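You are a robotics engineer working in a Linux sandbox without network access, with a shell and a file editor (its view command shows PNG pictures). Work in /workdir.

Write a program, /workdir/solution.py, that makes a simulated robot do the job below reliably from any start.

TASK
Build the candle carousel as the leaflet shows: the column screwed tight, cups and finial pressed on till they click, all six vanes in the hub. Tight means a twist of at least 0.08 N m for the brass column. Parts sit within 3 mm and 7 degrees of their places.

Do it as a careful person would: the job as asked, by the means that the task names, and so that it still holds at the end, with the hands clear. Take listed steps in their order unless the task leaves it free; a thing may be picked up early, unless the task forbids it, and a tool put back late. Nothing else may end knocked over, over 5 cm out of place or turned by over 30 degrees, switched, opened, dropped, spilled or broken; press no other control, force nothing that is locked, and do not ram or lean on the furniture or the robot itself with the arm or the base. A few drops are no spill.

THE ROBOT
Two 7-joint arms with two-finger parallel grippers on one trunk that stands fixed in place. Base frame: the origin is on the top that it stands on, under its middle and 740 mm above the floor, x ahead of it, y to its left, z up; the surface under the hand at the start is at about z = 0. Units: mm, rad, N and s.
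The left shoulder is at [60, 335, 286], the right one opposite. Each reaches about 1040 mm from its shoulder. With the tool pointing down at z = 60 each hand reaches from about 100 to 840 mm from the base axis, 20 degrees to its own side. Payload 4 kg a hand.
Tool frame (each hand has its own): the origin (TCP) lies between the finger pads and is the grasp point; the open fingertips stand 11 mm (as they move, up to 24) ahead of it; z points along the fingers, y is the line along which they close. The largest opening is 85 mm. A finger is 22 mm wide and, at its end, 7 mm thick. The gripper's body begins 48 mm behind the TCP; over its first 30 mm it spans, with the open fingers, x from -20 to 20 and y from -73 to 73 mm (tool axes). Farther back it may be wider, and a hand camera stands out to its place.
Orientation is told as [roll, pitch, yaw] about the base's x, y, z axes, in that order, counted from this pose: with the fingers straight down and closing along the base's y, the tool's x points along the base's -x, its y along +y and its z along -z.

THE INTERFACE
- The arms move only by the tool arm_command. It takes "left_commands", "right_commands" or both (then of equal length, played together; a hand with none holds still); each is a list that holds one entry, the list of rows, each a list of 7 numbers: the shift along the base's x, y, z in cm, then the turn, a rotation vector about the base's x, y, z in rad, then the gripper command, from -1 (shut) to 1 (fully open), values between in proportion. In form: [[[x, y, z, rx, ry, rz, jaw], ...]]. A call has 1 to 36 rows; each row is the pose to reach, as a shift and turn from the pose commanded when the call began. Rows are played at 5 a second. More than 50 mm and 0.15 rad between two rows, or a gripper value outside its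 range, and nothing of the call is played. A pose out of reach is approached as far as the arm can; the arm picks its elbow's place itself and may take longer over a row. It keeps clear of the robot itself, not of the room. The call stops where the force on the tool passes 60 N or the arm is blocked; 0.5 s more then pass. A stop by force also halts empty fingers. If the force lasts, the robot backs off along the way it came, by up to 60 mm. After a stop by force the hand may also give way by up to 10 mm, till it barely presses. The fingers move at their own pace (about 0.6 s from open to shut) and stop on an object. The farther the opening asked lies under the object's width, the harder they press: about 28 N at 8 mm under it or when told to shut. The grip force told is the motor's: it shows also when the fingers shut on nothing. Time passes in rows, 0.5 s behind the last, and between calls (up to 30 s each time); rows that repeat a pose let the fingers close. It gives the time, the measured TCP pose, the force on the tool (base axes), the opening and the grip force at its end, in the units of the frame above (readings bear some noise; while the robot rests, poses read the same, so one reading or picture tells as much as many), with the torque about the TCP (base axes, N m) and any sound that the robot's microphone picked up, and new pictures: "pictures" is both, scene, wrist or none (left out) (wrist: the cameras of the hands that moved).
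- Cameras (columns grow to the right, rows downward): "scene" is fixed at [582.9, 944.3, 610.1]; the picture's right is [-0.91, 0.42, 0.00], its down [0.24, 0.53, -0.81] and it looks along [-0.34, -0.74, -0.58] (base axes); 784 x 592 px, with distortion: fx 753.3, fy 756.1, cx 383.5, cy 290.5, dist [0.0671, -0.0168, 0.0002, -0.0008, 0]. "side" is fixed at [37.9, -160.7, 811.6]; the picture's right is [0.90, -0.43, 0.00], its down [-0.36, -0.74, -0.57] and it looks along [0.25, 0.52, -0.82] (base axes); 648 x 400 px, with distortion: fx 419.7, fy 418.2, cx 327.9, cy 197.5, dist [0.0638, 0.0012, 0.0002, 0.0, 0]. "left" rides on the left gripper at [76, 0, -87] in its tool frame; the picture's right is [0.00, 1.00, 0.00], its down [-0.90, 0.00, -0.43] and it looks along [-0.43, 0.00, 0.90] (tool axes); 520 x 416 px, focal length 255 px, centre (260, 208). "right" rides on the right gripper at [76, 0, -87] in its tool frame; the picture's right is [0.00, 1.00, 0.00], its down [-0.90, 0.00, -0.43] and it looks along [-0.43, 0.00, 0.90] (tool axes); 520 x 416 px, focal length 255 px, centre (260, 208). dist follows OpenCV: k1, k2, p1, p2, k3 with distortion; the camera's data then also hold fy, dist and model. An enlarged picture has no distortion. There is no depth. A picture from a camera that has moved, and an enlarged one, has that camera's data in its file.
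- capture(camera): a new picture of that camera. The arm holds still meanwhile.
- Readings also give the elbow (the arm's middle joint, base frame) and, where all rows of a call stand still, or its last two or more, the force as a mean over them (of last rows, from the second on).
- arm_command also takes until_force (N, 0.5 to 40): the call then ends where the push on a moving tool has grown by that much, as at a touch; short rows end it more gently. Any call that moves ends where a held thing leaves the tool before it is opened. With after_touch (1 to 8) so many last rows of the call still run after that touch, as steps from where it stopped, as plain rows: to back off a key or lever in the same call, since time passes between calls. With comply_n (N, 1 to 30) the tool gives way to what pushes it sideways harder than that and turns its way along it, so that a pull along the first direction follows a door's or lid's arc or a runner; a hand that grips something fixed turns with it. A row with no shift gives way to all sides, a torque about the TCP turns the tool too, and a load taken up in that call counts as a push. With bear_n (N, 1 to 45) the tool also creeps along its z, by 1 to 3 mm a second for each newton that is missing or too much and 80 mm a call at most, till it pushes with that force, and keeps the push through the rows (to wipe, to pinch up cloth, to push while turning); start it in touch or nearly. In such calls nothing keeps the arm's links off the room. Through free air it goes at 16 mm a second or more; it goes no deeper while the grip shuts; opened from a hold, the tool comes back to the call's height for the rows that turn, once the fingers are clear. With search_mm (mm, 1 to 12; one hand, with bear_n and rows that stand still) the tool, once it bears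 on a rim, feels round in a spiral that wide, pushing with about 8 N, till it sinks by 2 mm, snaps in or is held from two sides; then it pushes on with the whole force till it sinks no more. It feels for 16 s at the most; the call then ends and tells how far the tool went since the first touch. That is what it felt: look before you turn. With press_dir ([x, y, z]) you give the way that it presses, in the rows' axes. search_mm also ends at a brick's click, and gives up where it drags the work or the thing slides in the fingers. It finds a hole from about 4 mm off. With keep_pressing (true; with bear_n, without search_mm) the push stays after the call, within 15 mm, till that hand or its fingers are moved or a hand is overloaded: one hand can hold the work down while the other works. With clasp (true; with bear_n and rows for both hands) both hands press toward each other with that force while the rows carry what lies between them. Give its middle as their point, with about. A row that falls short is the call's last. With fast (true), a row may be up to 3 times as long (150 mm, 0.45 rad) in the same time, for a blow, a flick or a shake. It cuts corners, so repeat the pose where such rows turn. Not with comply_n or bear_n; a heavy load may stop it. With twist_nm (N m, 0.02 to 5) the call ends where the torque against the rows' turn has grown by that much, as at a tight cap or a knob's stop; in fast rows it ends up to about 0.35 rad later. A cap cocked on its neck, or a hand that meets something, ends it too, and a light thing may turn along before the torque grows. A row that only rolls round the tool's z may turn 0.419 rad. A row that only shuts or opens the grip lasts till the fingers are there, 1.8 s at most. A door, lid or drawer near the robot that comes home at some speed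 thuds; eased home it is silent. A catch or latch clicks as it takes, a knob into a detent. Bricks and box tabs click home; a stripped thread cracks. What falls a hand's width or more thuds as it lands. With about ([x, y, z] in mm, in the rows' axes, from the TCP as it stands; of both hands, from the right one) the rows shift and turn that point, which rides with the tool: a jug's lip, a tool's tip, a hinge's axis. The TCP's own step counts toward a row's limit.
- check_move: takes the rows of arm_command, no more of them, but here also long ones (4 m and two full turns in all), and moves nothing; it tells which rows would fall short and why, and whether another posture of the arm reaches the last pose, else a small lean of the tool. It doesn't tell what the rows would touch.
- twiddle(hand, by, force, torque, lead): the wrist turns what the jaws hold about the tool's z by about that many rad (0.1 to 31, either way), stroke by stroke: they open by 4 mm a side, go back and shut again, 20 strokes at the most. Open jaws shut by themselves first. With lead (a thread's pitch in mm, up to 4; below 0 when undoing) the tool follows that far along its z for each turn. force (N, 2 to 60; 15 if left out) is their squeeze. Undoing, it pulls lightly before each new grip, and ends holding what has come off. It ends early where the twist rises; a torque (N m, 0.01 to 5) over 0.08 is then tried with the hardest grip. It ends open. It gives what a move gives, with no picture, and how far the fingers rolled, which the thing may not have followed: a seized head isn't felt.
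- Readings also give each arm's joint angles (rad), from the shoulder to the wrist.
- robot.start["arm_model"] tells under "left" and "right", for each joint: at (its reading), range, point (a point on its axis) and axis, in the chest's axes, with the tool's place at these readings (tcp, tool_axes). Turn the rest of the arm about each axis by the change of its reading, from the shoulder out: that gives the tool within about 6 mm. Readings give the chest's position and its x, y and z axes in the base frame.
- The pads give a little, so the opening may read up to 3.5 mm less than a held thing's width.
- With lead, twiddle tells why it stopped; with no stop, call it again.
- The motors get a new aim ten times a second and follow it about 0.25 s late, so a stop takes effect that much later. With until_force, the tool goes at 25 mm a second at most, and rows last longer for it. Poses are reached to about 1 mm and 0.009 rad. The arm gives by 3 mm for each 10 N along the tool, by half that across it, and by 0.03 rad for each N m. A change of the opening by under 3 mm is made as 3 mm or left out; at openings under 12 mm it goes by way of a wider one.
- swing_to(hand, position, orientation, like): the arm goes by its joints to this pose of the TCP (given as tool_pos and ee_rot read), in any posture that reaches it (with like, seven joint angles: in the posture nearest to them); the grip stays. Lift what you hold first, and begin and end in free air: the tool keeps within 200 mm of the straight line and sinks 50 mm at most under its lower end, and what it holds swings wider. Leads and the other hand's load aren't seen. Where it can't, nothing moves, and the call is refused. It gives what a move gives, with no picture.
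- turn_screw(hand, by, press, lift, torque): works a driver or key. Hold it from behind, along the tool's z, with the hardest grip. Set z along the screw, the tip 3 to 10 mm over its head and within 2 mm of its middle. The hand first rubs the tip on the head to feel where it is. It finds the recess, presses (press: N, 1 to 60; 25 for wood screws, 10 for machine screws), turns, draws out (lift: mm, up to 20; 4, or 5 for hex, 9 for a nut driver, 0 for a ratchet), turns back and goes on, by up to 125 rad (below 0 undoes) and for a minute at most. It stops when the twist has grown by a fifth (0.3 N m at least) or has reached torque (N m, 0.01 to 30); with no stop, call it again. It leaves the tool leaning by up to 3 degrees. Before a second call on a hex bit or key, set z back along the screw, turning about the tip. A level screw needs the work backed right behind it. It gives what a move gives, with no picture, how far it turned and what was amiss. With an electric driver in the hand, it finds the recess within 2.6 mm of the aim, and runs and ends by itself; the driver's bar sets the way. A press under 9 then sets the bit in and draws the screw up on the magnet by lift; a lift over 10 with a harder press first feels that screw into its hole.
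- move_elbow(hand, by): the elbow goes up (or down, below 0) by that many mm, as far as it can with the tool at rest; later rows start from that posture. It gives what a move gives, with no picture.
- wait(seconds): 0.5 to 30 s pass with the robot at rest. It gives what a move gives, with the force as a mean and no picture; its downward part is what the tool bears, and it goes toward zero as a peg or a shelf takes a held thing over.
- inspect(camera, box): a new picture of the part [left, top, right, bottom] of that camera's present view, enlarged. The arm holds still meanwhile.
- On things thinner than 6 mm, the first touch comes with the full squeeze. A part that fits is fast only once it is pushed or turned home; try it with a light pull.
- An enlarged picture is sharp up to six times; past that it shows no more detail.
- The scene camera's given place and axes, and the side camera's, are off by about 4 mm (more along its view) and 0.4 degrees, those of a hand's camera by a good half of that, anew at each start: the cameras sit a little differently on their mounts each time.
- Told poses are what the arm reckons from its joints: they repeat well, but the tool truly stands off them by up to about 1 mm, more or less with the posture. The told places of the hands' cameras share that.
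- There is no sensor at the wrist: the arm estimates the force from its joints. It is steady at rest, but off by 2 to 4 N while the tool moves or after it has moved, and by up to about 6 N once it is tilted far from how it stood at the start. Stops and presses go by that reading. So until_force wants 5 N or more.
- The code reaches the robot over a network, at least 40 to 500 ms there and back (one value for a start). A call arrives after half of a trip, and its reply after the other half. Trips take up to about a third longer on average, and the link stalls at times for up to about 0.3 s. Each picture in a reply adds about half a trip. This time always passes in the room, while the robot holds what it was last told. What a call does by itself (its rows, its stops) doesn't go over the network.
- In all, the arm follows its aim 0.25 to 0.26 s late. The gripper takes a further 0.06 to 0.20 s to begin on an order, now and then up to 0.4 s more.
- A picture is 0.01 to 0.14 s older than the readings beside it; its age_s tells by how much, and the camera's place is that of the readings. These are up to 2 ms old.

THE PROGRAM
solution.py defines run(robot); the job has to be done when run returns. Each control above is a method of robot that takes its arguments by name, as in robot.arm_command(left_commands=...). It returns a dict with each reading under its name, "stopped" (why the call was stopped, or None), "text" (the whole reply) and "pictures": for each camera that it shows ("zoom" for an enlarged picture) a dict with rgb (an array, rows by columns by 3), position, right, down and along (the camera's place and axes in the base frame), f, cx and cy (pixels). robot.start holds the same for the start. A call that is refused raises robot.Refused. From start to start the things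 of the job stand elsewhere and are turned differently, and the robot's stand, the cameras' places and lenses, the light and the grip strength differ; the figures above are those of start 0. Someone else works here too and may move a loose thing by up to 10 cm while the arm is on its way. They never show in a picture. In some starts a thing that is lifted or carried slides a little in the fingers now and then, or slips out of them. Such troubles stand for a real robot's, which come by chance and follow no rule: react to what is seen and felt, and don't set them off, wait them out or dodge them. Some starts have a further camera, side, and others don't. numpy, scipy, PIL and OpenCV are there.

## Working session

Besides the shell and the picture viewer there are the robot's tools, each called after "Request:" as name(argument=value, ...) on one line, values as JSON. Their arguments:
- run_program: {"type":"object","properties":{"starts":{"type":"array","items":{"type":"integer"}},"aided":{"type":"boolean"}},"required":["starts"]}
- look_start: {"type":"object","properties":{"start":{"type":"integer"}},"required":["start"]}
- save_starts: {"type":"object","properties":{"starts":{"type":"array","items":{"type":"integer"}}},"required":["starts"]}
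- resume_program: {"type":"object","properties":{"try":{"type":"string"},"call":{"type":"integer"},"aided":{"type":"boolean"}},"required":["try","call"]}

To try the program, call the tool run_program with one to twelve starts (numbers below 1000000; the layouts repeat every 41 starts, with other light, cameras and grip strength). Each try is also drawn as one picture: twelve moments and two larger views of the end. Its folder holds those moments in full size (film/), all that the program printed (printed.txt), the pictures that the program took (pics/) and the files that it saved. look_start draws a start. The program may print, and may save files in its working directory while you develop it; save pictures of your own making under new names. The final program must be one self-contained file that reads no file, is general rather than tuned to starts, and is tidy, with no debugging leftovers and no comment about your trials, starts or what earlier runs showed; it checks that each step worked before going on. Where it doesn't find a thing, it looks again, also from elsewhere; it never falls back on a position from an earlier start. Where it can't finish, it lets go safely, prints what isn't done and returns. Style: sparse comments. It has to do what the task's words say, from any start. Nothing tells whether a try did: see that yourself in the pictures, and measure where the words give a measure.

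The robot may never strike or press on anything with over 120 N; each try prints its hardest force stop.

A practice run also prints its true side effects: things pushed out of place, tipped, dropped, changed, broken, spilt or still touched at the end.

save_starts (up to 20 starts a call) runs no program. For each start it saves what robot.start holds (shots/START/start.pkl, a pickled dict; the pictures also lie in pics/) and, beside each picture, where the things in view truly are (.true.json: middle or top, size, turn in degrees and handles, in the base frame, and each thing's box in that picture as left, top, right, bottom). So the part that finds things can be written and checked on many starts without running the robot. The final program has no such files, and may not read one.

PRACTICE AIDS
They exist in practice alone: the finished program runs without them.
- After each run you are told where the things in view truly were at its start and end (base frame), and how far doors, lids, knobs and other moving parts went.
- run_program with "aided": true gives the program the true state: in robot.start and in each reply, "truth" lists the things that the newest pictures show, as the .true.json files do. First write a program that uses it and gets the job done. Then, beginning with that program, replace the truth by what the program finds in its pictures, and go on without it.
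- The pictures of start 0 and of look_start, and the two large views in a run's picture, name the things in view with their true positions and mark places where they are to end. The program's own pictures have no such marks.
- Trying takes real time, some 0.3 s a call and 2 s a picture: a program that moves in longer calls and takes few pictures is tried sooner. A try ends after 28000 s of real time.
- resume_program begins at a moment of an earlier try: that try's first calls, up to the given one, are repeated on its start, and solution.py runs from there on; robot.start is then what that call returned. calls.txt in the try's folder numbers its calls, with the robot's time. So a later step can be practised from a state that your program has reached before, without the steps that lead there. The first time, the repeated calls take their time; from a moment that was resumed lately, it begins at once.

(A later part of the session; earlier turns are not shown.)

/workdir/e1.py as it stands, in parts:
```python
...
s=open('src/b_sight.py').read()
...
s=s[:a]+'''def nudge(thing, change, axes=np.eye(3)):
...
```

Request:
run_program(starts=[4,15,22,9], aided=true)

```text
start 4: the program ran to its end; ended at 1089 s after 688 calls; force stops 0; side effects: carousel vane is still touched; picture: runs/020_start4/film.png
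truly, at the start (base frame, mm): carousel base middle [332.0, 268.0, 15.0], turned -145.0 degrees; chime candle middle [587.0, 453.0, 36.0], turned -135.0 degrees; chime candle middle [555.0, 421.0, 36.0], turned -135.0 degrees; chime candle middle [523.0, 389.0, 36.0], turned -135.0 degrees; fan hub middle [188.0, 460.0, 18.0], turned -148.0 degrees; fan vane middle [90.0, 215.0, 24.0], turned -45.0 degrees; fan vane middle [51.0, 176.0, 24.0], turned -45.0 degrees; fan vane middle [12.0, 137.0, 24.0], turned -45.0 degrees; fan vane middle [206.0, 98.0, 24.0], turned -45.0 degrees; fan vane middle [167.0, 59.0, 24.0], turned -45.0 degrees; fan vane middle [128.0, 20.0, 24.0], turned -45.0 degrees; brass column middle [460.0, 342.0, 71.0], turned -103.0 degrees; brass cup middle [286.0, 398.0, 12.0], turned -166.0 degrees; brass cup middle [402.0, 453.0, 12.0], turned -114.0 degrees; brass cup middle [519.0, 459.0, 12.0], turned -127.0 degrees; flame finial middle [276.0, 456.0, 16.0], turned -101.0 degrees
truly, at the end (base frame, mm): carousel base middle [331.0, 240.0, 15.0], turned -114.0 degrees; chime candle middle [325.0, 296.0, 54.0], turned 160.0 degrees; chime candle middle [382.0, 217.0, 54.0], turned -20.0 degrees; chime candle middle [285.0, 208.0, 54.0], turned -139.0 degrees; fan hub middle [331.0, 241.0, 157.0], turned 157.0 degrees; fan vane middle [239.0, 229.0, 10.0], turned -74.0 degrees; fan vane middle [337.0, 186.0, 164.0], turned -84.0 degrees; fan vane middle [68.0, 152.0, 10.0], turned -31.0 degrees; fan vane middle [324.0, 296.0, 158.0], turned 97.0 degrees; fan vane middle [280.0, 263.0, 159.0], turned 157.0 degrees; fan vane middle [323.0, 296.0, 201.0], turned 97.0 degrees; brass column middle [331.0, 240.0, 91.0], turned -85.0 degrees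; brass cup middle [285.0, 207.0, 27.0], turned 49.0 degrees; brass cup middle [382.0, 217.0, 27.0], turned -150.0 degrees; brass cup middle [325.0, 296.0, 27.0], turned 8.0 degrees; flame finial middle [330.0, 242.0, 182.0], turned -144.0 degrees
the vane slipped out of the fingers
the vane slipped out of the fingers
the right hand fell short
the vane slipped out of the fingers
the base is not where it was
the vane did not go in
the vane did not go in
enough

start 15: the program ran to its end; ended at 1342 s after 858 calls; force stops 0; side effects: carousel vane is still touched; picture: runs/020_start15/film.png
truly, at the start (base frame, mm): carousel base middle [300.0, 278.0, 15.0], turned -132.0 degrees; chime candle middle [587.0, 453.0, 36.0], turned -135.0 degrees; chime candle middle [555.0, 421.0, 36.0], turned -135.0 degrees; chime candle middle [523.0, 389.0, 36.0], turned -135.0 degrees; fan hub middle [279.0, 481.0, 18.0], turned -147.0 degrees; fan vane middle [89.0, 215.0, 24.0], turned -45.0 degrees; fan vane middle [51.0, 176.0, 24.0], turned -45.0 degrees; fan vane middle [12.0, 137.0, 24.0], turned -45.0 degrees; fan vane middle [206.0, 98.0, 24.0], turned -45.0 degrees; fan vane middle [167.0, 59.0, 24.0], turned -45.0 degrees; fan vane middle [128.0, 20.0, 24.0], turned -45.0 degrees; brass column middle [452.0, 388.0, 71.0], turned -118.0 degrees; brass cup middle [232.0, 391.0, 12.0], turned -154.0 degrees; brass cup middle [430.0, 308.0, 12.0], turned -152.0 degrees; brass cup middle [392.0, 440.0, 12.0], turned -155.0 degrees; flame finial middle [307.0, 543.0, 16.0], turned -158.0 degrees
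truly, at the end (base frame, mm): carousel base middle [322.0, 257.0, 15.0], turned -102.0 degrees; chime candle middle [376.0, 245.0, 54.0], turned 53.0 degrees; chime candle middle [284.0, 216.0, 54.0], turned -127.0 degrees; chime candle middle [305.0, 310.0, 54.0], turned 173.0 degrees; fan hub middle [322.0, 257.0, 157.0], turned 153.0 degrees; fan vane middle [67.0, 221.0, 25.0], turned -93.0 degrees; fan vane middle [325.0, 201.0, 161.0], turned -87.0 degrees; fan vane middle [319.0, 312.0, 162.0], turned 93.0 degrees; fan vane middle [371.0, 231.0, 160.0], turned -27.0 degrees; fan vane middle [377.0, 241.0, 273.0], turned -7.0 degrees; fan vane middle [272.0, 282.0, 163.0], turned 153.0 degrees; brass column middle [322.0, 257.0, 91.0], turned -111.0 degrees; brass cup middle [284.0, 215.0, 27.0], turned 114.0 degrees; brass cup middle [304.0, 310.0, 27.0], turned -54.0 degrees; brass cup middle [376.0, 245.0, 27.0], turned -177.0 degrees; flame finial middle [322.0, 256.0, 182.0], turned 145.0 degrees
the vane slipped out of the fingers
the vane slipped out of the fingers
the vane slipped out of the fingers
the fingers did not get the vane
the vane slipped out of the fingers
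the vane slipped out of the fingers
the fingers did not get the vane
the right arm was stopped: stopped in row 26 (right hand): the arm was blocked (upper arm on something outside); the commanded pose is now the measured one
the right arm was stopped: stopped in row 2 (right hand): the arm was blocked (upper arm on something outside); the commanded pose is now the measured one
enough

start 22: the program ran to its end; ended at 646 s after 415 calls; force stops 0; side effects: none; picture: runs/020_start22/film.png
truly, at the start (base frame, mm): carousel base middle [323.0, 252.0, 15.0], turned -114.0 degrees; chime candle middle [587.0, 453.0, 36.0], turned -135.0 degrees; chime candle middle [555.0, 421.0, 36.0], turned -135.0 degrees; chime candle middle [523.0, 389.0, 36.0], turned -135.0 degrees; fan hub middle [328.0, 467.0, 18.0], turned -162.0 degrees; fan vane middle [89.0, 215.0, 24.0], turned -45.0 degrees; fan vane middle [51.0, 176.0, 24.0], turned -45.0 degrees; fan vane middle [12.0, 137.0, 24.0], turned -45.0 degrees; fan vane middle [206.0, 98.0, 24.0], turned -45.0 degrees; fan vane middle [167.0, 59.0, 24.0], turned -45.0 degrees; fan vane middle [128.0, 20.0, 24.0], turned -45.0 degrees; brass column middle [485.0, 312.0, 71.0], turned -114.0 degrees; brass cup middle [246.0, 411.0, 12.0], turned -117.0 degrees; brass cup middle [421.0, 347.0, 12.0], turned -136.0 degrees; brass cup middle [438.0, 481.0, 12.0], turned -158.0 degrees; flame finial middle [501.0, 469.0, 16.0], turned -135.0 degrees
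truly, at the end (base frame, mm): carousel base middle [325.0, 252.0, 15.0], turned -114.0 degrees; chime candle middle [376.0, 229.0, 54.0], turned 41.0 degrees; chime candle middle [280.0, 219.0, 54.0], turned -138.0 degrees; chime candle middle [320.0, 307.0, 54.0], turned 162.0 degrees; fan hub middle [325.0, 252.0, 157.0], turned 155.0 degrees; fan vane middle [89.0, 215.0, 24.0], turned -45.0 degrees; fan vane middle [51.0, 176.0, 24.0], turned -45.0 degrees; fan vane middle [12.0, 137.0, 24.0], turned -45.0 degrees; fan vane middle [206.0, 98.0, 24.0], turned -45.0 degrees; fan vane middle [167.0, 59.0, 24.0], turned -45.0 degrees; fan vane middle [128.0, 20.0, 24.0], turned -45.0 degrees; brass column middle [325.0, 252.0, 91.0], turned -122.0 degrees; brass cup middle [280.0, 219.0, 27.0], turned 111.0 degrees; brass cup middle [319.0, 307.0, 27.0], turned -40.0 degrees; brass cup middle [376.0, 229.0, 27.0], turned 159.0 degrees; flame finial middle [380.0, 101.0, 8.0], turned -98.0 degrees
the cup slipped out of the fingers
the finial slipped out of the fingers
no hand can take the finial
no hand can take the finial
no hand can take the finial
no hand can take the finial
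enough

start 9: the program ran to its end; ended at 433 s after 188 calls; force stops 0; side effects: none; picture: runs/020_start9/film.png
truly, at the start (base frame, mm): carousel base middle [281.0, 242.0, 15.0], turned -103.0 degrees; chime candle middle [587.0, 453.0, 36.0], turned -135.0 degrees; chime candle middle [555.0, 421.0, 36.0], turned -135.0 degrees; chime candle middle [523.0, 389.0, 36.0], turned -135.0 degrees; fan hub middle [196.0, 443.0, 18.0], turned -133.0 degrees; fan vane middle [89.0, 215.0, 24.0], turned -45.0 degrees; fan vane middle [51.0, 176.0, 24.0], turned -45.0 degrees; fan vane middle [12.0, 137.0, 24.0], turned -45.0 degrees; fan vane middle [206.0, 98.0, 24.0], turned -45.0 degrees; fan vane middle [167.0, 59.0, 24.0], turned -45.0 degrees; fan vane middle [128.0, 20.0, 24.0], turned -45.0 degrees; brass column middle [474.0, 300.0, 71.0], turned -165.0 degrees; brass cup middle [257.0, 416.0, 12.0], turned -114.0 degrees; brass cup middle [434.0, 487.0, 12.0], turned -132.0 degrees; brass cup middle [455.0, 391.0, 12.0], turned -141.0 degrees; flame finial middle [399.0, 440.0, 16.0], turned -110.0 degrees
truly, at the end (base frame, mm): carousel base middle [285.0, 248.0, 15.0], turned -103.0 degrees; chime candle middle [587.0, 453.0, 36.0], turned -135.0 degrees; chime candle middle [555.0, 421.0, 36.0], turned -135.0 degrees; chime candle middle [523.0, 389.0, 36.0], turned -135.0 degrees; fan hub middle [196.0, 443.0, 18.0], turned -133.0 degrees; fan vane middle [89.0, 215.0, 24.0], turned -45.0 degrees; fan vane middle [51.0, 176.0, 24.0], turned -45.0 degrees; fan vane middle [12.0, 137.0, 24.0], turned -45.0 degrees; fan vane middle [206.0, 98.0, 24.0], turned -45.0 degrees; fan vane middle [167.0, 59.0, 24.0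], turned -45.0 degrees; fan vane middle [128.0, 20.0, 24.0], turned -45.0 degrees; brass column middle [285.0, 248.0, 91.0], turned 171.0 degrees; brass cup middle [257.0, 416.0, 12.0], turned -114.0 degrees; brass cup middle [434.0, 487.0, 12.0], turned -132.0 degrees; brass cup middle [455.0, 391.0, 12.0], turned -141.0 degrees; flame finial middle [399.0, 440.0, 16.0], turned -110.0 degrees
the right arm was stopped: stopped in row 11 (right hand): the arm was blocked (upper arm on something outside); the commanded pose is now the measured one
the right arm was stopped: stopped in row 11 (right hand): the arm was blocked (upper arm on something outside); the commanded pose is now the measured one
the right arm was stopped: stopped in row 10 (right hand): the arm was blocked (upper arm on something outside); the commanded pose is now the measured one
the right arm was stopped: stopped in row 10 (right hand): the arm was blocked (upper arm on something outside); the commanded pose is now the measured one
enough
```

```bash
cd /workdir; grep -v "check_move\|confirm\|heard" runs/020_start9/log.txt | cut -c1-200 | tail -42
```

```text
[80 169s] twiddle 17.104 6
[81 219s] stopped twiddle the twist at the wrist rose to the torque asked for
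[81 219s] twiddle 7.854 5
[84 224s]   move_elbow left [77.9, 388.1, 702.0]
[88 235s]   move_elbow left [253.9, 302.0, 658.0]
[92 242s] stopped arm_command stopped in row 11 (right hand): the arm was blocked (upper arm on something outside); the 
[92 242s] MISHAP the right arm was stopped: stopped in row 11 (right hand): the arm was blocked (upper arm on something outside); the commanded pose is now the measured one
[92 242s] -- advance cpu 7
[92 242s] TIGHTEN column
[96 248s] stopped arm_command stopped in row 5 (right hand): the force on the tool changed by as much as was asked; the 
[96 248s]   feel off [-0.5  0.2  6.7]
[100 256s]   move_elbow left [31.8, 265.0, 701.0]
[108 277s] stopped twiddle the twist at the wrist rose to the torque asked for
[108 277s] twiddle 0.017 2
[111 281s]   move_elbow left [41.0, 302.0, 705.0]
[117 292s] stopped arm_command stopped in row 11 (right hand): the arm was blocked (upper arm on something outside); the 
[117 292s] MISHAP the right arm was stopped: stopped in row 11 (right hand): the arm was blocked (upper arm on something outside); the commanded pose is now the measured one
[117 292s] -- advance cpu 7
[117 292s] TIGHTEN column
[121 298s] stopped arm_command stopped in row 7 (right hand): the force on the tool changed by as much as was asked; the 
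[121 298s]   feel off [-0.2  0.6  6.9]
[131 324s] stopped twiddle the twist at the wrist rose to the torque asked for
[131 324s] twiddle 0.035 2
[139 337s] stopped arm_command stopped in row 10 (right hand): the arm was blocked (upper arm on something outside); the 
[139 337s] MISHAP the right arm was stopped: stopped in row 10 (right hand): the arm was blocked (upper arm on something outside); the commanded pose is now the measured one
[139 337s] -- advance cpu 8
[139 337s] TIGHTEN column
[143 344s] stopped arm_command stopped in row 8 (right hand): the force on the tool changed by as much as was asked; the 
[143 344s]   feel off [ 0.2 -1.1  6.4]
[157 373s] stopped twiddle the twist at the wrist rose to the torque asked for
[157 373s] twiddle 0.035 2
[165 386s] stopped arm_command stopped in row 10 (right hand): the arm was blocked (upper arm on something outside); the 
[165 386s] MISHAP the right arm was stopped: stopped in row 10 (right hand): the arm was blocked (upper arm on something outside); the commanded pose is now the measured one
[165 386s] -- advance cpu 8
[165 386s] TIGHTEN column
[169 393s] stopped arm_command stopped in row 8 (right hand): the force on the tool changed by as much as was asked; the 
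[169 393s]   feel off [-0.5 -0.2  4.9]
[180 420s] stopped twiddle the twist at the wrist rose to the torque asked for
[180 420s] twiddle 0.035 2
[188 432s] stopped arm_command stopped in row 10 (right hand): the arm was blocked (upper arm on something outside); the 
[188 432s] MISHAP the right arm was stopped: stopped in row 10 (right hand): the arm was blocked (upper arm on something outside); the commanded pose is now the measured one
[188 432s] END
```

View /workdir/runs/020_start9/film.png

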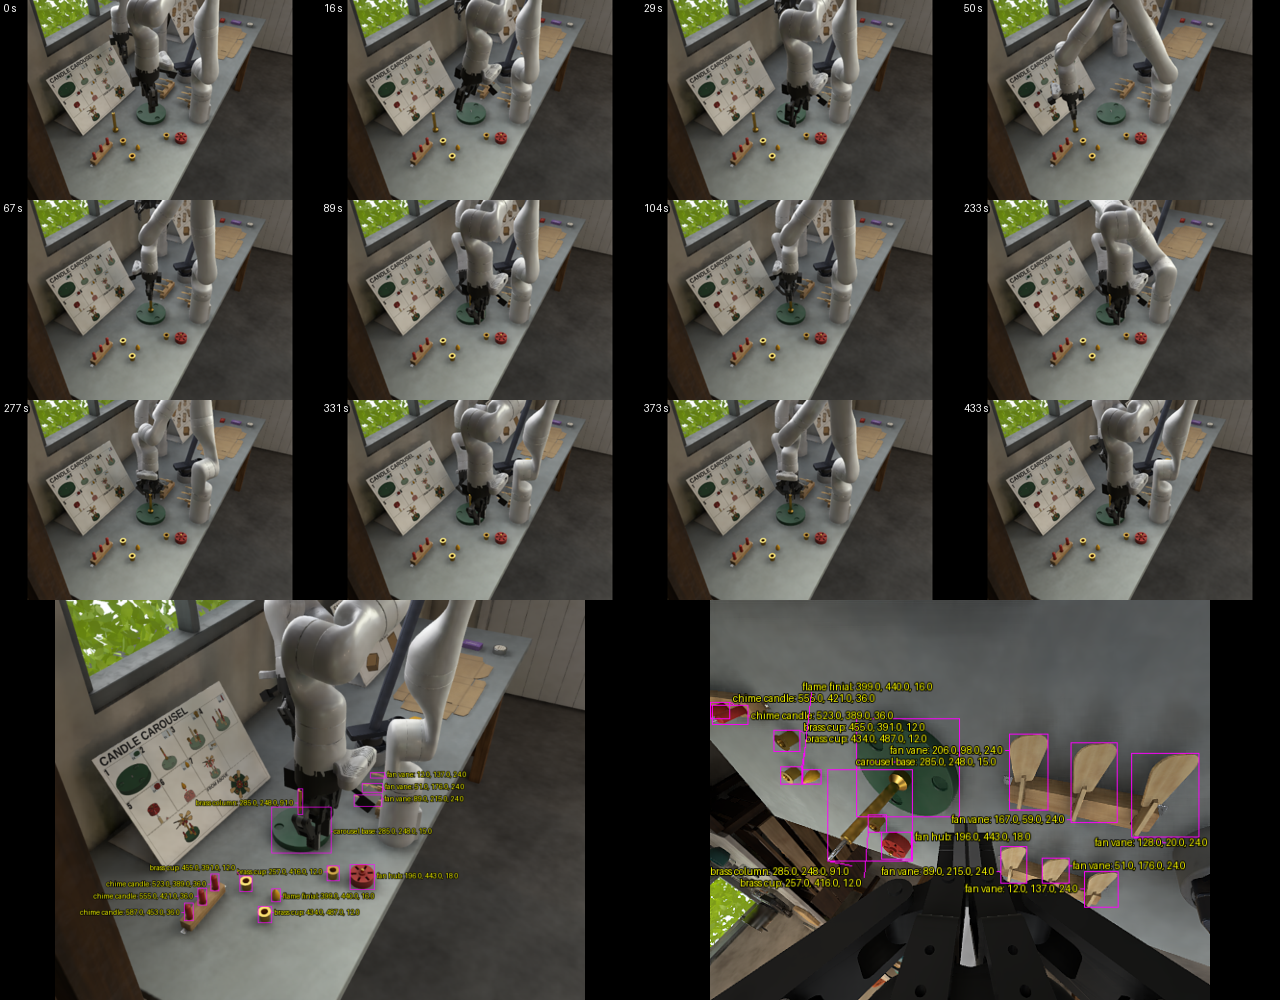

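```bash
cd /workdir; python - <<'E'
import pickle,numpy as np
np.set_printoptions(precision=1,suppress=True,linewidth=200)
for run,a,b in (('020_start9',60,93),('020_start9',112,118),('020_start15',840,858)):
    log,st=pickle.load(open(f'runs/{run}/record.pkl','rb'))
    print(run,{k:v['position'] for k,v in log[0][2]['pictures'].items()})
    for i in range(a,min(b,len(log)-1)+1):
        n,kw,r=log[i]
        if isinstance(r,str) or 'right_elbow' not in r: continue
        if 'right_commands' in kw or kw.get('hand')=='right':
            print(i,n,np.array(r['right_tool_pos']),np.degrees(r['right_ee_rot']).round(),'elbow',np.array(r['right_elbow']),np.array(r['right_joint angles']),(r['stopped'] or '')[:50])
for n in range(40):
    try: s=pickle.load(open(f'shots/{n}/start.pkl','rb'))
    except: continue
    print(n,s['pictures'].get('side',{}).get('position'),end='; ')
E
ls runs/020_start9/film
```

```text
020_start9 {'scene': array([ 540.5, 1207.2,  938.3]), 'right': array([295.6,  61.8, 335.5]), 'left': array([293.1, 531.8, 437.8]), 'side': array([812.4, 377.9, 798.1])}
67 arm_command [ 190.4 -110.1  360.7] [ -0.   0. -90.] elbow [  39.1 -385.   702.1] [ 1.1 -0.1  0.1  1.8  0.   1.5  0.5] 
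68 arm_command [259.4  96.9 120.9] [-13. -34. 106.] elbow [ 191.  -193.1  662. ] [ 0.8  0.5 -0.1  2.3 -2.2  0.3 -0.2] 
69 arm_command [268.5 119.4  96.6] [  0. -40.  84.] elbow [ 211.2 -154.   636.9] [ 0.9  0.6 -0.1  2.3 -2.4  0.5 -0.2] 
70 arm_command [271.9 163.9  47.6] [  0. -40.  84.] elbow [221. -90. 592.] [ 1.   0.8  0.   2.2 -2.5  0.5 -0.2] 
71 arm_command [272.1 164.7  45.3] [  0. -40.  84.] elbow [220.9 -88.  589.9] [ 1.   0.8  0.   2.2 -2.5  0.5 -0.2] stopped in row 9 (right hand): the force on the to
72 arm_command [272.8 165.8  45.3] [ -0. -41.  84.] elbow [221.9 -86.  588. ] [ 1.   0.8  0.   2.2 -2.5  0.6 -0.2] 
89 arm_command [273.1 165.   60.6] [  0. -40.  84.] elbow [ 218.  -101.9  602. ] [ 1.   0.7 -0.   2.2 -2.5  0.5 -0.2] 
90 arm_command [269.1 125.8 106. ] [  0. -40.  84.] elbow [ 206.1 -160.   641.9] [ 0.9  0.6 -0.1  2.3 -2.4  0.4 -0.3] 
92 arm_command [242.5  61.  180.8] [-24. -16. 141.] elbow [ 267.9 -326.1  651.8] [ 0.1  0.5 -1.2  2.2 -2.1 -0.4  0.4] stopped in row 11 (right hand): the arm was blocke
020_start9 {'scene': array([ 540.5, 1207.2,  938.3]), 'right': array([295.6,  61.8, 335.5]), 'left': array([293.1, 531.8, 437.8]), 'side': array([812.4, 377.9, 798.1])}
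114 arm_command [272.1 164.3  61.3] [  0. -40.  84.] elbow [ 228.  -110.1  602.9] [ 0.9  0.7 -0.1  2.2 -2.6  0.5 -0.1] 
115 arm_command [268.4 125.6 107.2] [  0. -40.  84.] elbow [ 216.  -169.1  642.1] [ 0.8  0.6 -0.2  2.3 -2.4  0.4 -0.2] 
117 arm_command [244.6  59.7 181.5] [-24. -16. 140.] elbow [ 270. -328.  650.] [ 0.1  0.5 -1.2  2.2 -2.1 -0.4  0.4] stopped in row 11 (right hand): the arm was blocke
020_start15 {'scene': array([876.8, 437.6, 724.9]), 'right': array([302. ,   7.1, 412.2]), 'left': array([308.8, 495.2, 432.6]), 'side': array([ 518.7, 1498.4, 1213.3])}
840 arm_command [247.8 163.5  50.3] [   0.   38. -169.] elbow [ 11.1 -19.9 566.1] [ 1.7  0.8  0.3  1.8  0.9  0.6 -2.2] 
841 arm_command [265.7 167.   26.7] [  -0.   38. -170.] elbow [ 14.   -2.9 547.1] [ 1.7  0.9  0.3  1.8  0.9  0.5 -2.2] 
842 arm_command [265.6 166.9  27.6] [   1.   38. -169.] elbow [ 15.   -2.8 546.8] [ 1.7  0.9  0.3  1.8  0.9  0.5 -2.2] 
843 arm_command [265.5 166.6  26.4] [   0.   37. -170.] elbow [ 16.9  -4.  548.1] [ 1.7  0.9  0.3  1.8  0.9  0.5 -2.2] 
844 arm_command [265.4 166.8  27.5] [   1.   38. -169.] elbow [ 14.9  -3.  547. ] [ 1.7  0.9  0.3  1.8  0.9  0.5 -2.2] 
845 arm_command [266.5 167.   26.1] [  -0.   38. -170.] elbow [ 14.2  -3.2 546.8] [ 1.7  0.9  0.3  1.8  0.9  0.5 -2.2] 
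846 arm_command [266.3 167.   25.8] [   0.   38. -170.] elbow [ 13.2  -2.8 545.9] [ 1.7  0.9  0.3  1.8  0.9  0.5 -2.2] stopped in row 7 (right hand): the force on the to
847 arm_command [266.3 166.8  26.8] [  -0.   38. -170.] elbow [ 14.1  -3.9 546.8] [ 1.7  0.9  0.3  1.8  0.9  0.5 -2.2] 
848 arm_command [266.3 166.8  26.9] [  -0.   38. -170.] elbow [ 14.   -3.2 547. ] [ 1.7  0.9  0.3  1.8  0.9  0.5 -2.2] 
849 arm_command [266.5 166.7  46.9] [  -0.   38. -170.] elbow [ 20.1 -16.  563.2] [ 1.7  0.8  0.3  1.8  0.9  0.5 -2.2] 
852 arm_command [345.3 228.4 283.4] [ -11.   49. -105.] elbow [ 318.2 -292.   616. ] [ 0.2  0.7 -1.1  1.7  0.4  0.3  0.2] stopped in row 26 (right hand): the arm was blocke
855 arm_command [345.  223.6 286. ] [  -9.   49. -103.] elbow [ 311.1 -294.1  622.1] [ 0.2  0.7 -1.1  1.8  0.4  0.3  0.2] stopped in row 2 (right hand): the arm was blocked
858 arm_command [337.8 222.3 292.4] [  -7.   48. -100.] elbow [ 304.1 -295.   627. ] [ 0.2  0.6 -1.1  1.8  0.4  0.3  0.2] stopped in row 2 (right hand): the arm was blocked
0 [  37.9 -160.7  811.6]; 1 [613.9 987.9 504.3]; 2 [ -54.1 -219.6  741.4]; 3 [-376.9   93.7 1139.6]; 4 [222.5 933.7 749.6]; 5 [-121.6 -177.9  730. ]; 6 [ 528.6 1022.9  497.5]; 7 [-100.  -231.   659.8]; 8 [885.1 423.2 762.1]; 9 [812.4 377.9 798.1]; 10 [-107. -343. 1125.]; 11 [ -61.7 -322.2  624.3]; 12 [-110.7 -222.   689.1]; 13 [-672.5   74.5  822.5]; 14 [-258.1  211.1  797.1]; 15 [ 518.7 1498.4 1213.3]; 17 [ 681.9 1038.2  376.4]; 18 [   0.8 -258.5  727.4]; 19 [817.4 425.9 827.6]; 20 [-217.3  175.   827.5]; 21 [   4.5 -244.6  736.2]; 22 [ 385.  1004.9  652. ]; 23 [-352.  -472.7  801.8]; 24 [ 802.2 1558.5  981. ]; 25 [-1993.2   528.5  1574.6]; 26 [ 567.5 1627.2  990.1]; 27 [-735.9 -201.  1277.7]; 28 [-360.5 -431.8 1424.9]; 29 [ 547.7 1033.3  462.4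]; 30 [782.1 337.7 856.7]; 31 [-539.2 -809.8  931.5]; 32 [ 484.7 1273.   810.4]; 33 [ 531.9 1244.5 1441.2]; 34 [528.9 962.3 619. ]; 35 [  43.4 -180.2  816.7]; 36 [-639.1  274.1  909. ]; 37 [562.4 798.3 784.2]; 38 [-257.    30.2  750.2]; 39 [ 675.4 1409.4 1235.1]; 00_0s.png
01_16s.png
02_29s.png
03_50s.png
04_67s.png
05_89s.png
06_104s.png
07_233s.png
08_277s.png
09_331s.png
10_373s.png
11_433s.png
```

```bash
cd /workdir; grep -v "check_move\|confirm\|heard\|feel off\|stopped arm" runs/020_start22/log.txt | cut -c1-200 | tail -75
```

```text
[0 0s] -- advance cpu 0
[4 8s]   view left [290. 450. 360.]
[8 10s]   view left [375. 535. 360.]
[18 12s]   view right [170. 110. 280.]
[27 18s]   reject vane 0.12 at [232.6  74.9  24.1] err [ 26.6 -23.1   0.1] tilt 2.0/2 yaw 140/-45.0
[34 24s] PICK left column [484.2 312.    0. ] tilt 0 lean 0 yaw 180
[51 46s]   load column 0.64 moved [-0.4 -0.  -0.1] at [322.1 250.  125.1] err [0.1 1.  0.1] tilt 0.1/0 yaw -13/-127.0 op 14.0
[58 56s] -- advance cpu 6
[58 56s] TIGHTEN column
[64 70s]   move_elbow right [195.8, -134.9, 633.0]
[81 157s] twiddle 16.93 6
[82 207s] stopped twiddle the twist at the wrist rose to the torque asked for
[82 207s] twiddle 7.871 5
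[85 211s]   move_elbow left [101.2, 364.1, 703.1]
[92 229s] -- advance cpu 7
[94 229s] PICK left cup [419.6 346.9   0. ] tilt 0 lean 10 yaw 180
[98 238s]   move_elbow left [301.9, 364.0, 628.0]
[109 250s]   load cup 0.76 moved [-0.5 -0.2  0.1] at [318.2 308.   77.5] err [ 0.2 -0.   0.5] tilt 0.7/0 yaw 97/-39.0 op 26.9
[117 260s] -- advance cpu 8
[117 260s] PRESS cup
[128 278s] -- advance cpu 8
[133 286s] PICK left cup [244.2 410.1   0. ] tilt 0 lean 10 yaw -160
[150 309s] MISHAP the cup slipped out of the fingers
[150 309s] -- advance cpu 11
[151 309s]   view left [223.1 400.5 255. ]
[156 318s]   move_elbow left [-6.1, 225.9, 688.2]
[159 320s]   move_elbow left [-6.1, 225.9, 688.2]
[163 322s] PICK right cup [249.9 372.8  -0. ] tilt 0 lean 10 yaw 150
[180 353s]   move_elbow right [209.2, -73.0, 583.9]
[182 353s]   load cup 0.66 moved [-0.5  0.5  0.2] at [278.4 217.7  77.5] err [-0.6 -0.3  0.5] tilt 0.1/0 yaw -113/112.0 op 26.9
[192 366s] -- advance cpu 14
[192 366s] PRESS cup
[198 378s]   move_elbow right [163.9, -23.0, 554.1]
[203 383s] -- advance cpu 14
[207 387s] PICK left cup [436.6 481.   -0. ] tilt 0 lean 10 yaw -160
[211 395s]   move_elbow left [294.0, 467.9, 607.9]
[222 409s]   move_elbow left [264.0, 308.0, 653.0]
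[224 409s]   load cup 0.74 moved [ 0.  -0.5  0.1] at [374.5 228.6  77. ] err [-0.5  0.6  0. ] tilt 0.4/1 yaw -43/159.0 op 27.7
[234 421s] -- advance cpu 15
[234 421s] PRESS cup
[241 434s] -- advance cpu 16
[243 434s] PICK left candle [521.1 390.7   5. ] tilt 0 lean 0 yaw -170
[260 455s]   load candle 0.72 moved [-2.1 -0.3  2.3] at [316.5 309.  102.8] err [-0.5  1.  -2.2] tilt 0.2/0 yaw -63/162.0 op 12.9
[284 485s] -- advance cpu 17
[286 485s] PICK left candle [552.5 422.7   5. ] tilt 0 lean 0 yaw -170
[300 505s]   load candle 0.67 moved [-2.6 -0.2  2.6] at [277.4 217.6 102.1] err [-1.6 -0.4 -2.9] tilt 0.3/0 yaw -2/-137.0 op 12.9
[324 537s] -- advance cpu 18
[326 537s] PICK left candle [583.9 454.6   5. ] tilt 0 lean 0 yaw -170
[343 562s]   move_elbow left [216.9, 352.1, 676.0]
[345 562s]   load candle 0.70 moved [-0.7 -0.1  0.1] at [377.9 229.4 105.2] err [ 0.9 -0.6  0.2] tilt 1.0/0 yaw 176/41.0 op 12.9
[355 576s] -- advance cpu 20
[357 576s] PICK left hub [326.1 466.9   0. ] tilt 0 lean 0 yaw -152
[374 601s]   load hub 0.76 moved [ 0.6 -0.5  2.6] at [298.6 258.3 190.4] err [0.6 0.3 0.4] tilt 0.6/0 yaw -24/156.0 op 55.4
[383 614s] -- advance cpu 21
[385 614s] PICK left finial [498.3 469.9  -0. ] tilt 0 lean 0 yaw -160
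[403 637s] MISHAP the finial slipped out of the fingers
[403 637s] -- advance cpu 22
[404 637s]   view left [293.4 284.6 255. ]
[411 644s]   view left [364.3 213.5 255.2]
[415 646s]   STRAY finial 0.54 bottom 1.6 up [-0.9  0.3 -0.3] at [380.3 101.6  10.5] err [0.3 0.6 2.5] tilt 106.0/111 yaw -37/-98.0
[415 646s] RELAY finial  
[415 646s] MISHAP no hand can take the finial
[415 646s] -- advance cpu 25
[415 646s] RELAY finial  
[415 646s] MISHAP no hand can take the finial
[415 646s] -- advance cpu 26
[415 646s] RELAY finial  
[415 646s] MISHAP no hand can take the finial
[415 646s] -- advance cpu 26
[415 646s] RELAY finial  
[415 646s] MISHAP no hand can take the finial
[415 646s] -- advance cpu 26
[415 646s] RELAY finial  
[415 646s] MISHAP no hand can take the finial
[415 646s] END
```

View /workdir/runs/020_start22/film.png

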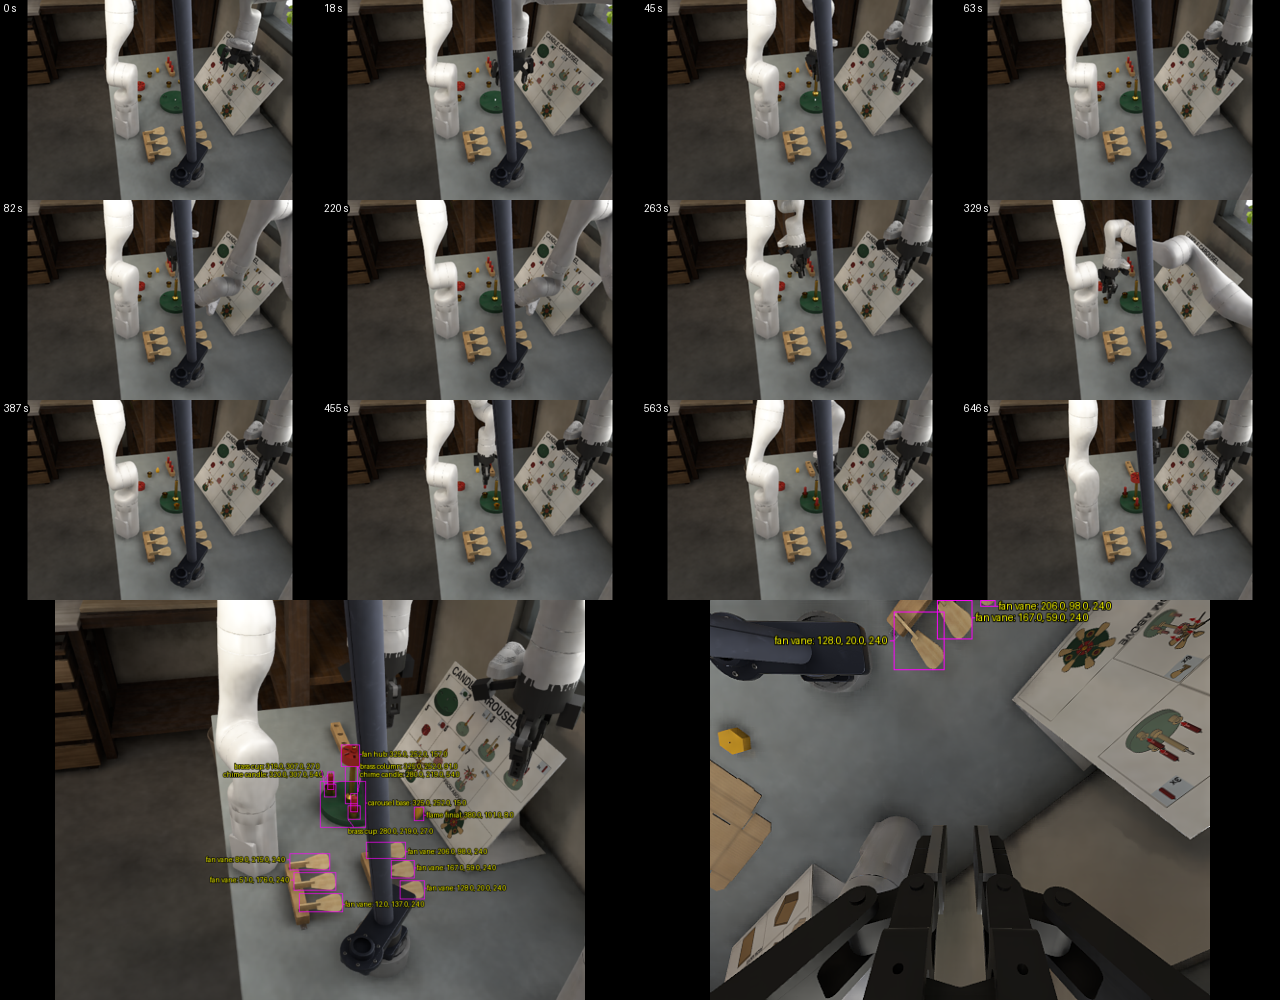

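```bash
cd /workdir; awk '/PRESS finial/{f=1} f' runs/020_start4/log.txt | grep -v "heard\|confirm base\|move_elbow\|advance" | cut -c1-170 | sed 's/the force on the tool changed.*/touch/'
```

```text
[381 662s] PRESS finial
[394 678s] PICK right vane [ 62.6 240.    8. ] tilt 2 lean 22 yaw -45
[399 685s]   confirm vane 0.80 at [ 90.4 214.1  24.1] err [ 0.4 -0.9  0.1] tilt 2.0/2 yaw -45/-45.0
[410 700s] DROP vane at [217.3 209.2 190. ]
[411 703s] MISHAP the vane slipped out of the fingers
[412 703s]   view right [236.3 217.3 255. ]
[419 709s]   view right [165.5 146.3 255.7]
[423 712s]   STRAY vane 0.27 bottom -2.4 up [-0.3  0.9 -0.3] at [224.8 234.6  21.6] err [-14.2   5.6  11.6] tilt 108.1/90 yaw 100/-74.0
[424 712s]   view right [299.9 153.7 255. ]
[431 728s]   view right [228.7 224.2 255.1]
[435 732s]   STRAY vane 0.62 bottom 2.1 up [ 0.2  1.  -0. ] at [239.6 229.4  12.9] err [0.6 0.4 2.9] tilt 90.1/90 yaw -73/-74.0
[437 732s] PICK right vane [ 23.8 200.8   8. ] tilt 2 lean 2 yaw -45
[443 750s]   confirm vane 0.79 at [ 51.8 175.4  24.1] err [ 0.8 -0.6  0.1] tilt 2.0/2 yaw -45/-45.0
[456 770s]   load vane 0.53 moved [ 0.1 -0.1  0.1] at [367.1 196.6 204. ] err [ 0.1 -0.4  0. ] tilt 0.3/0 yaw -84/-85.0 op 3.9
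[456 770s]   confirm hub 0.64 at [331.3 248.2 157. ] err [0.3 0.2 0. ] tilt 1.1/0 yaw -85/156.0
[462 782s]   feel off [ 0.2 -0.5  0.2]
[465 785s]   confirm vane 0.67 at [336.5 192.5 161.4] err [ 0.5 -0.5  2.4] tilt 1.2/5 yaw -85/-85.0
[467 785s] PICK right vane [-14.9 161.4   8. ] tilt 2 lean 2 yaw 136
[472 793s]   confirm vane 0.81 at [ 11.8 137.3  24.1] err [-0.2  0.3  0.1] tilt 2.0/2 yaw -45/-45.0
[484 808s] DROP vane at [ 23.7 169.1  99.4]
[485 811s] MISHAP the vane slipped out of the fingers
[485 811s] LOOK_OVER
[491 817s] MISHAP the right hand fell short
[491 817s] LOOK_OVER
[492 817s] check_move right hand would fall short: row 2, 3, 4, 5, 6, 7 (row 2: the arm would meet the other arm; short by 47.0 mm and 0.471 rad; another posture of the a
[493 817s] check_move right hand would fall short: row 1, 2, 3, 4, 5, 6, 7 (row 1: the arm would meet the other arm; short by 12.0 mm and 0.0 rad; another posture of the 
[494 817s] check_move right hand would fall short: row 2, 3, 4, 5, 6, 7 (row 2: the arm would meet the other arm; short by 48.0 mm and 0.471 rad; another posture of the a
[495 817s] check_move right hand would fall short: row 1, 2, 3, 4, 5, 6, 7 (row 1: the arm would meet the other arm; short by 12.0 mm and 0.0 rad; another posture of the 
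[496 817s] check_move right hand would fall short: row 1, 2, 3, 4, 5, 6, 7 (row 1: the arm would meet the other arm; short by 25.0 mm and 0.0 rad; another posture of the 
[497 817s] check_move right hand would fall short: row 1, 2, 3, 4, 5, 6, 7 (row 1: the arm would meet the other arm; short by 25.0 mm and 0.0 rad; another posture of the 
[498 817s] check_move right hand would fall short: row 1, 2, 3, 4, 5, 6, 7 (row 1: the arm would meet the other arm; short by 50.0 mm and 0.0 rad; another posture of the 
[499 817s] check_move right hand would fall short: row 1, 2, 3, 4, 5, 6, 7 (row 1: the arm would meet the other arm; short by 50.0 mm and 0.0 rad; another posture of the 
[507 828s]   view left [ 52.1 206.5 255. ]
[512 834s]   reject vane 0.28 at [ 65.8 165.5  24.1] err [-2.2 13.5 14.1] tilt 2.0/90 yaw -40/-31.0
[514 834s]   view left [ 52.2 107.1 254.8]
[519 839s]   STRAY vane 0.63 bottom 1.2 up [ 0.2 -1.  -0. ] at [ 67.2 151.8  11.5] err [-0.8 -0.2  1.5] tilt 90.0/90 yaw -31/-31.0
[524 849s] PICK right vane [180.4 123.9   8. ] tilt 2 lean 2 yaw 135
[528 856s]   confirm vane 0.76 at [206.3  98.4  24.1] err [0.3 0.4 0.1] tilt 2.0/2 yaw -45/-45.0
[537 867s] DROP vane at [186.5 118.   96.7]
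[538 870s] MISHAP the vane slipped out of the fingers
[538 870s] LOOK_OVER
[545 880s]   view right [188.6 148.7 255. ]
[549 882s]   reject vane 0.46 at [206.9  95.3  24.1] err [-0.1 -1.7 -5.9] tilt 2.0/5 yaw -40/-45.0
[551 882s]   view right [258.9  77.3 255.6]
[555 886s]   STRAY vane 0.60 bottom 6.2 up [-0.1 -0.1  1. ] at [208.9  93.1  21.1] err [ 1.9 -3.9 -8.9] tilt 6.1/5 yaw -45/-45.0
[557 886s] PICK right vane [181.3 119.    6.8] tilt 6 lean 6 yaw -45
[561 896s]   confirm vane 0.64 at [211.5  90.9  21.1] err [ 4.5 -6.1 -8.9] tilt 6.1/5 yaw -45/-45.0
[576 919s]   load vane 0.26 moved [-1.1  1.2 -0.1] at [295.  301.6 203.9] err [-1.   9.6 -8.1] tilt 0.3/1 yaw 94/94.0 op 3.9
[576 919s]   confirm hub 0.64 at [331.2 249.3 157. ] err [0.2 1.3 0. ] tilt 0.7/3 yaw -86/155.0
[583 932s] stopped arm_command stopped in row 13 (right hand): touch
[583 932s]   feel off [-0.3  0.2  9.4]
[589 941s] stopped arm_command stopped in row 13 (right hand): touch
[589 941s]   feel off [0.5 0.2 9.2]
[595 950s] stopped arm_command stopped in row 14 (right hand): touch
[595 950s]   feel off [-0.   0.5  8.6]
[601 960s] stopped arm_command stopped in row 15 (right hand): touch
[601 960s]   feel off [-0.7  1.1  8.1]
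[607 973s]   feel off [ 0.2 -0.2 -0.2]
[610 976s]   confirm vane 0.54 at [324.4 306.3 162.3] err [-0.6 11.3 -0.7] tilt 1.0/2 yaw 96/97.0
[612 976s] PICK right vane [141.7  84.7   8. ] tilt 2 lean 2 yaw 135
[617 983s]   confirm vane 0.80 at [167.1  59.5  24.1] err [0.1 0.5 0.1] tilt 2.0/2 yaw -45/-45.0
[629 1001s]   reject base 0.17 at [331.  249.3  15. ] err [-0.   9.3  0. ] tilt 0.0/0 yaw -144/-114.0
[629 1001s] MISHAP the base is not where it was
[632 1006s]   view left [299.2 281.2 255. ]
[642 1020s]   load vane 0.68 moved [ 0.5  0.  -0.2] at [293.4 292.9 204.7] err [ 0.4 -0.1  0.7] tilt 1.0/1 yaw 154/154.0 op 3.9
[642 1020s]   confirm hub 0.54 at [331.6 239.2 157. ] err [ 0.6 -0.8  0. ] tilt 1.4/2 yaw 37/157.0
[648 1032s]   feel off [-0.2 -0.1  0.8]
[651 1035s]   confirm vane 0.80 at [278.9 259.9 162.5] err [-0.1 -0.1  1.5] tilt 0.5/3 yaw 159/159.0
[653 1035s] PICK right vane [103.1  45.2   8. ] tilt 2 lean 2 yaw 135
[660 1048s]   confirm vane 0.84 at [128.4  20.4  24.1] err [0.4 0.4 0.1] tilt 2.0/2 yaw -45/-45.0
[671 1065s]   load vane 0.63 moved [ 0.1 -0.1 -0.2] at [356.7 298.7 204.3] err [ 0.7 -0.3  0.3] tilt 1.3/1 yaw 97/97.0 op 3.9
[671 1065s]   confirm hub 0.47 at [330.7 239.7 157. ] err [-0.3 -0.3  0. ] tilt 1.5/2 yaw 37/159.0
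[673 1070s] stopped arm_command stopped in row 7 (right hand): touch
[674 1072s] MISHAP the vane did not go in
[678 1074s]   load vane 0.61 moved [ 0.  -0.1 -0.1] at [354.6 298.7 205.2] err [-0.4  0.7  0.2] tilt 1.6/0 yaw 97/97.0 op 3.9
[678 1074s]   confirm hub 0.40 at [330.7 240.4 157. ] err [-0.3 -0.6  0. ] tilt 2.0/3 yaw 37/158.0
[680 1079s] stopped arm_command stopped in row 7 (right hand): touch
[681 1080s] MISHAP the vane did not go in
[685 1083s]   load vane 0.65 moved [0.  0.1 0. ] at [292.  290.6 202.7] err [0.  0.6 0.7] tilt 1.9/4 yaw 97/97.0 op 3.9
[685 1083s]   confirm hub 0.52 at [331.  240.1 157. ] err [ 0.  -0.9  0. ] tilt 3.3/3 yaw 37/158.0
[687 1088s] stopped arm_command stopped in row 7 (right hand): touch
[688 1089s] MISHAP the vane did not go in
[688 1089s] END
```

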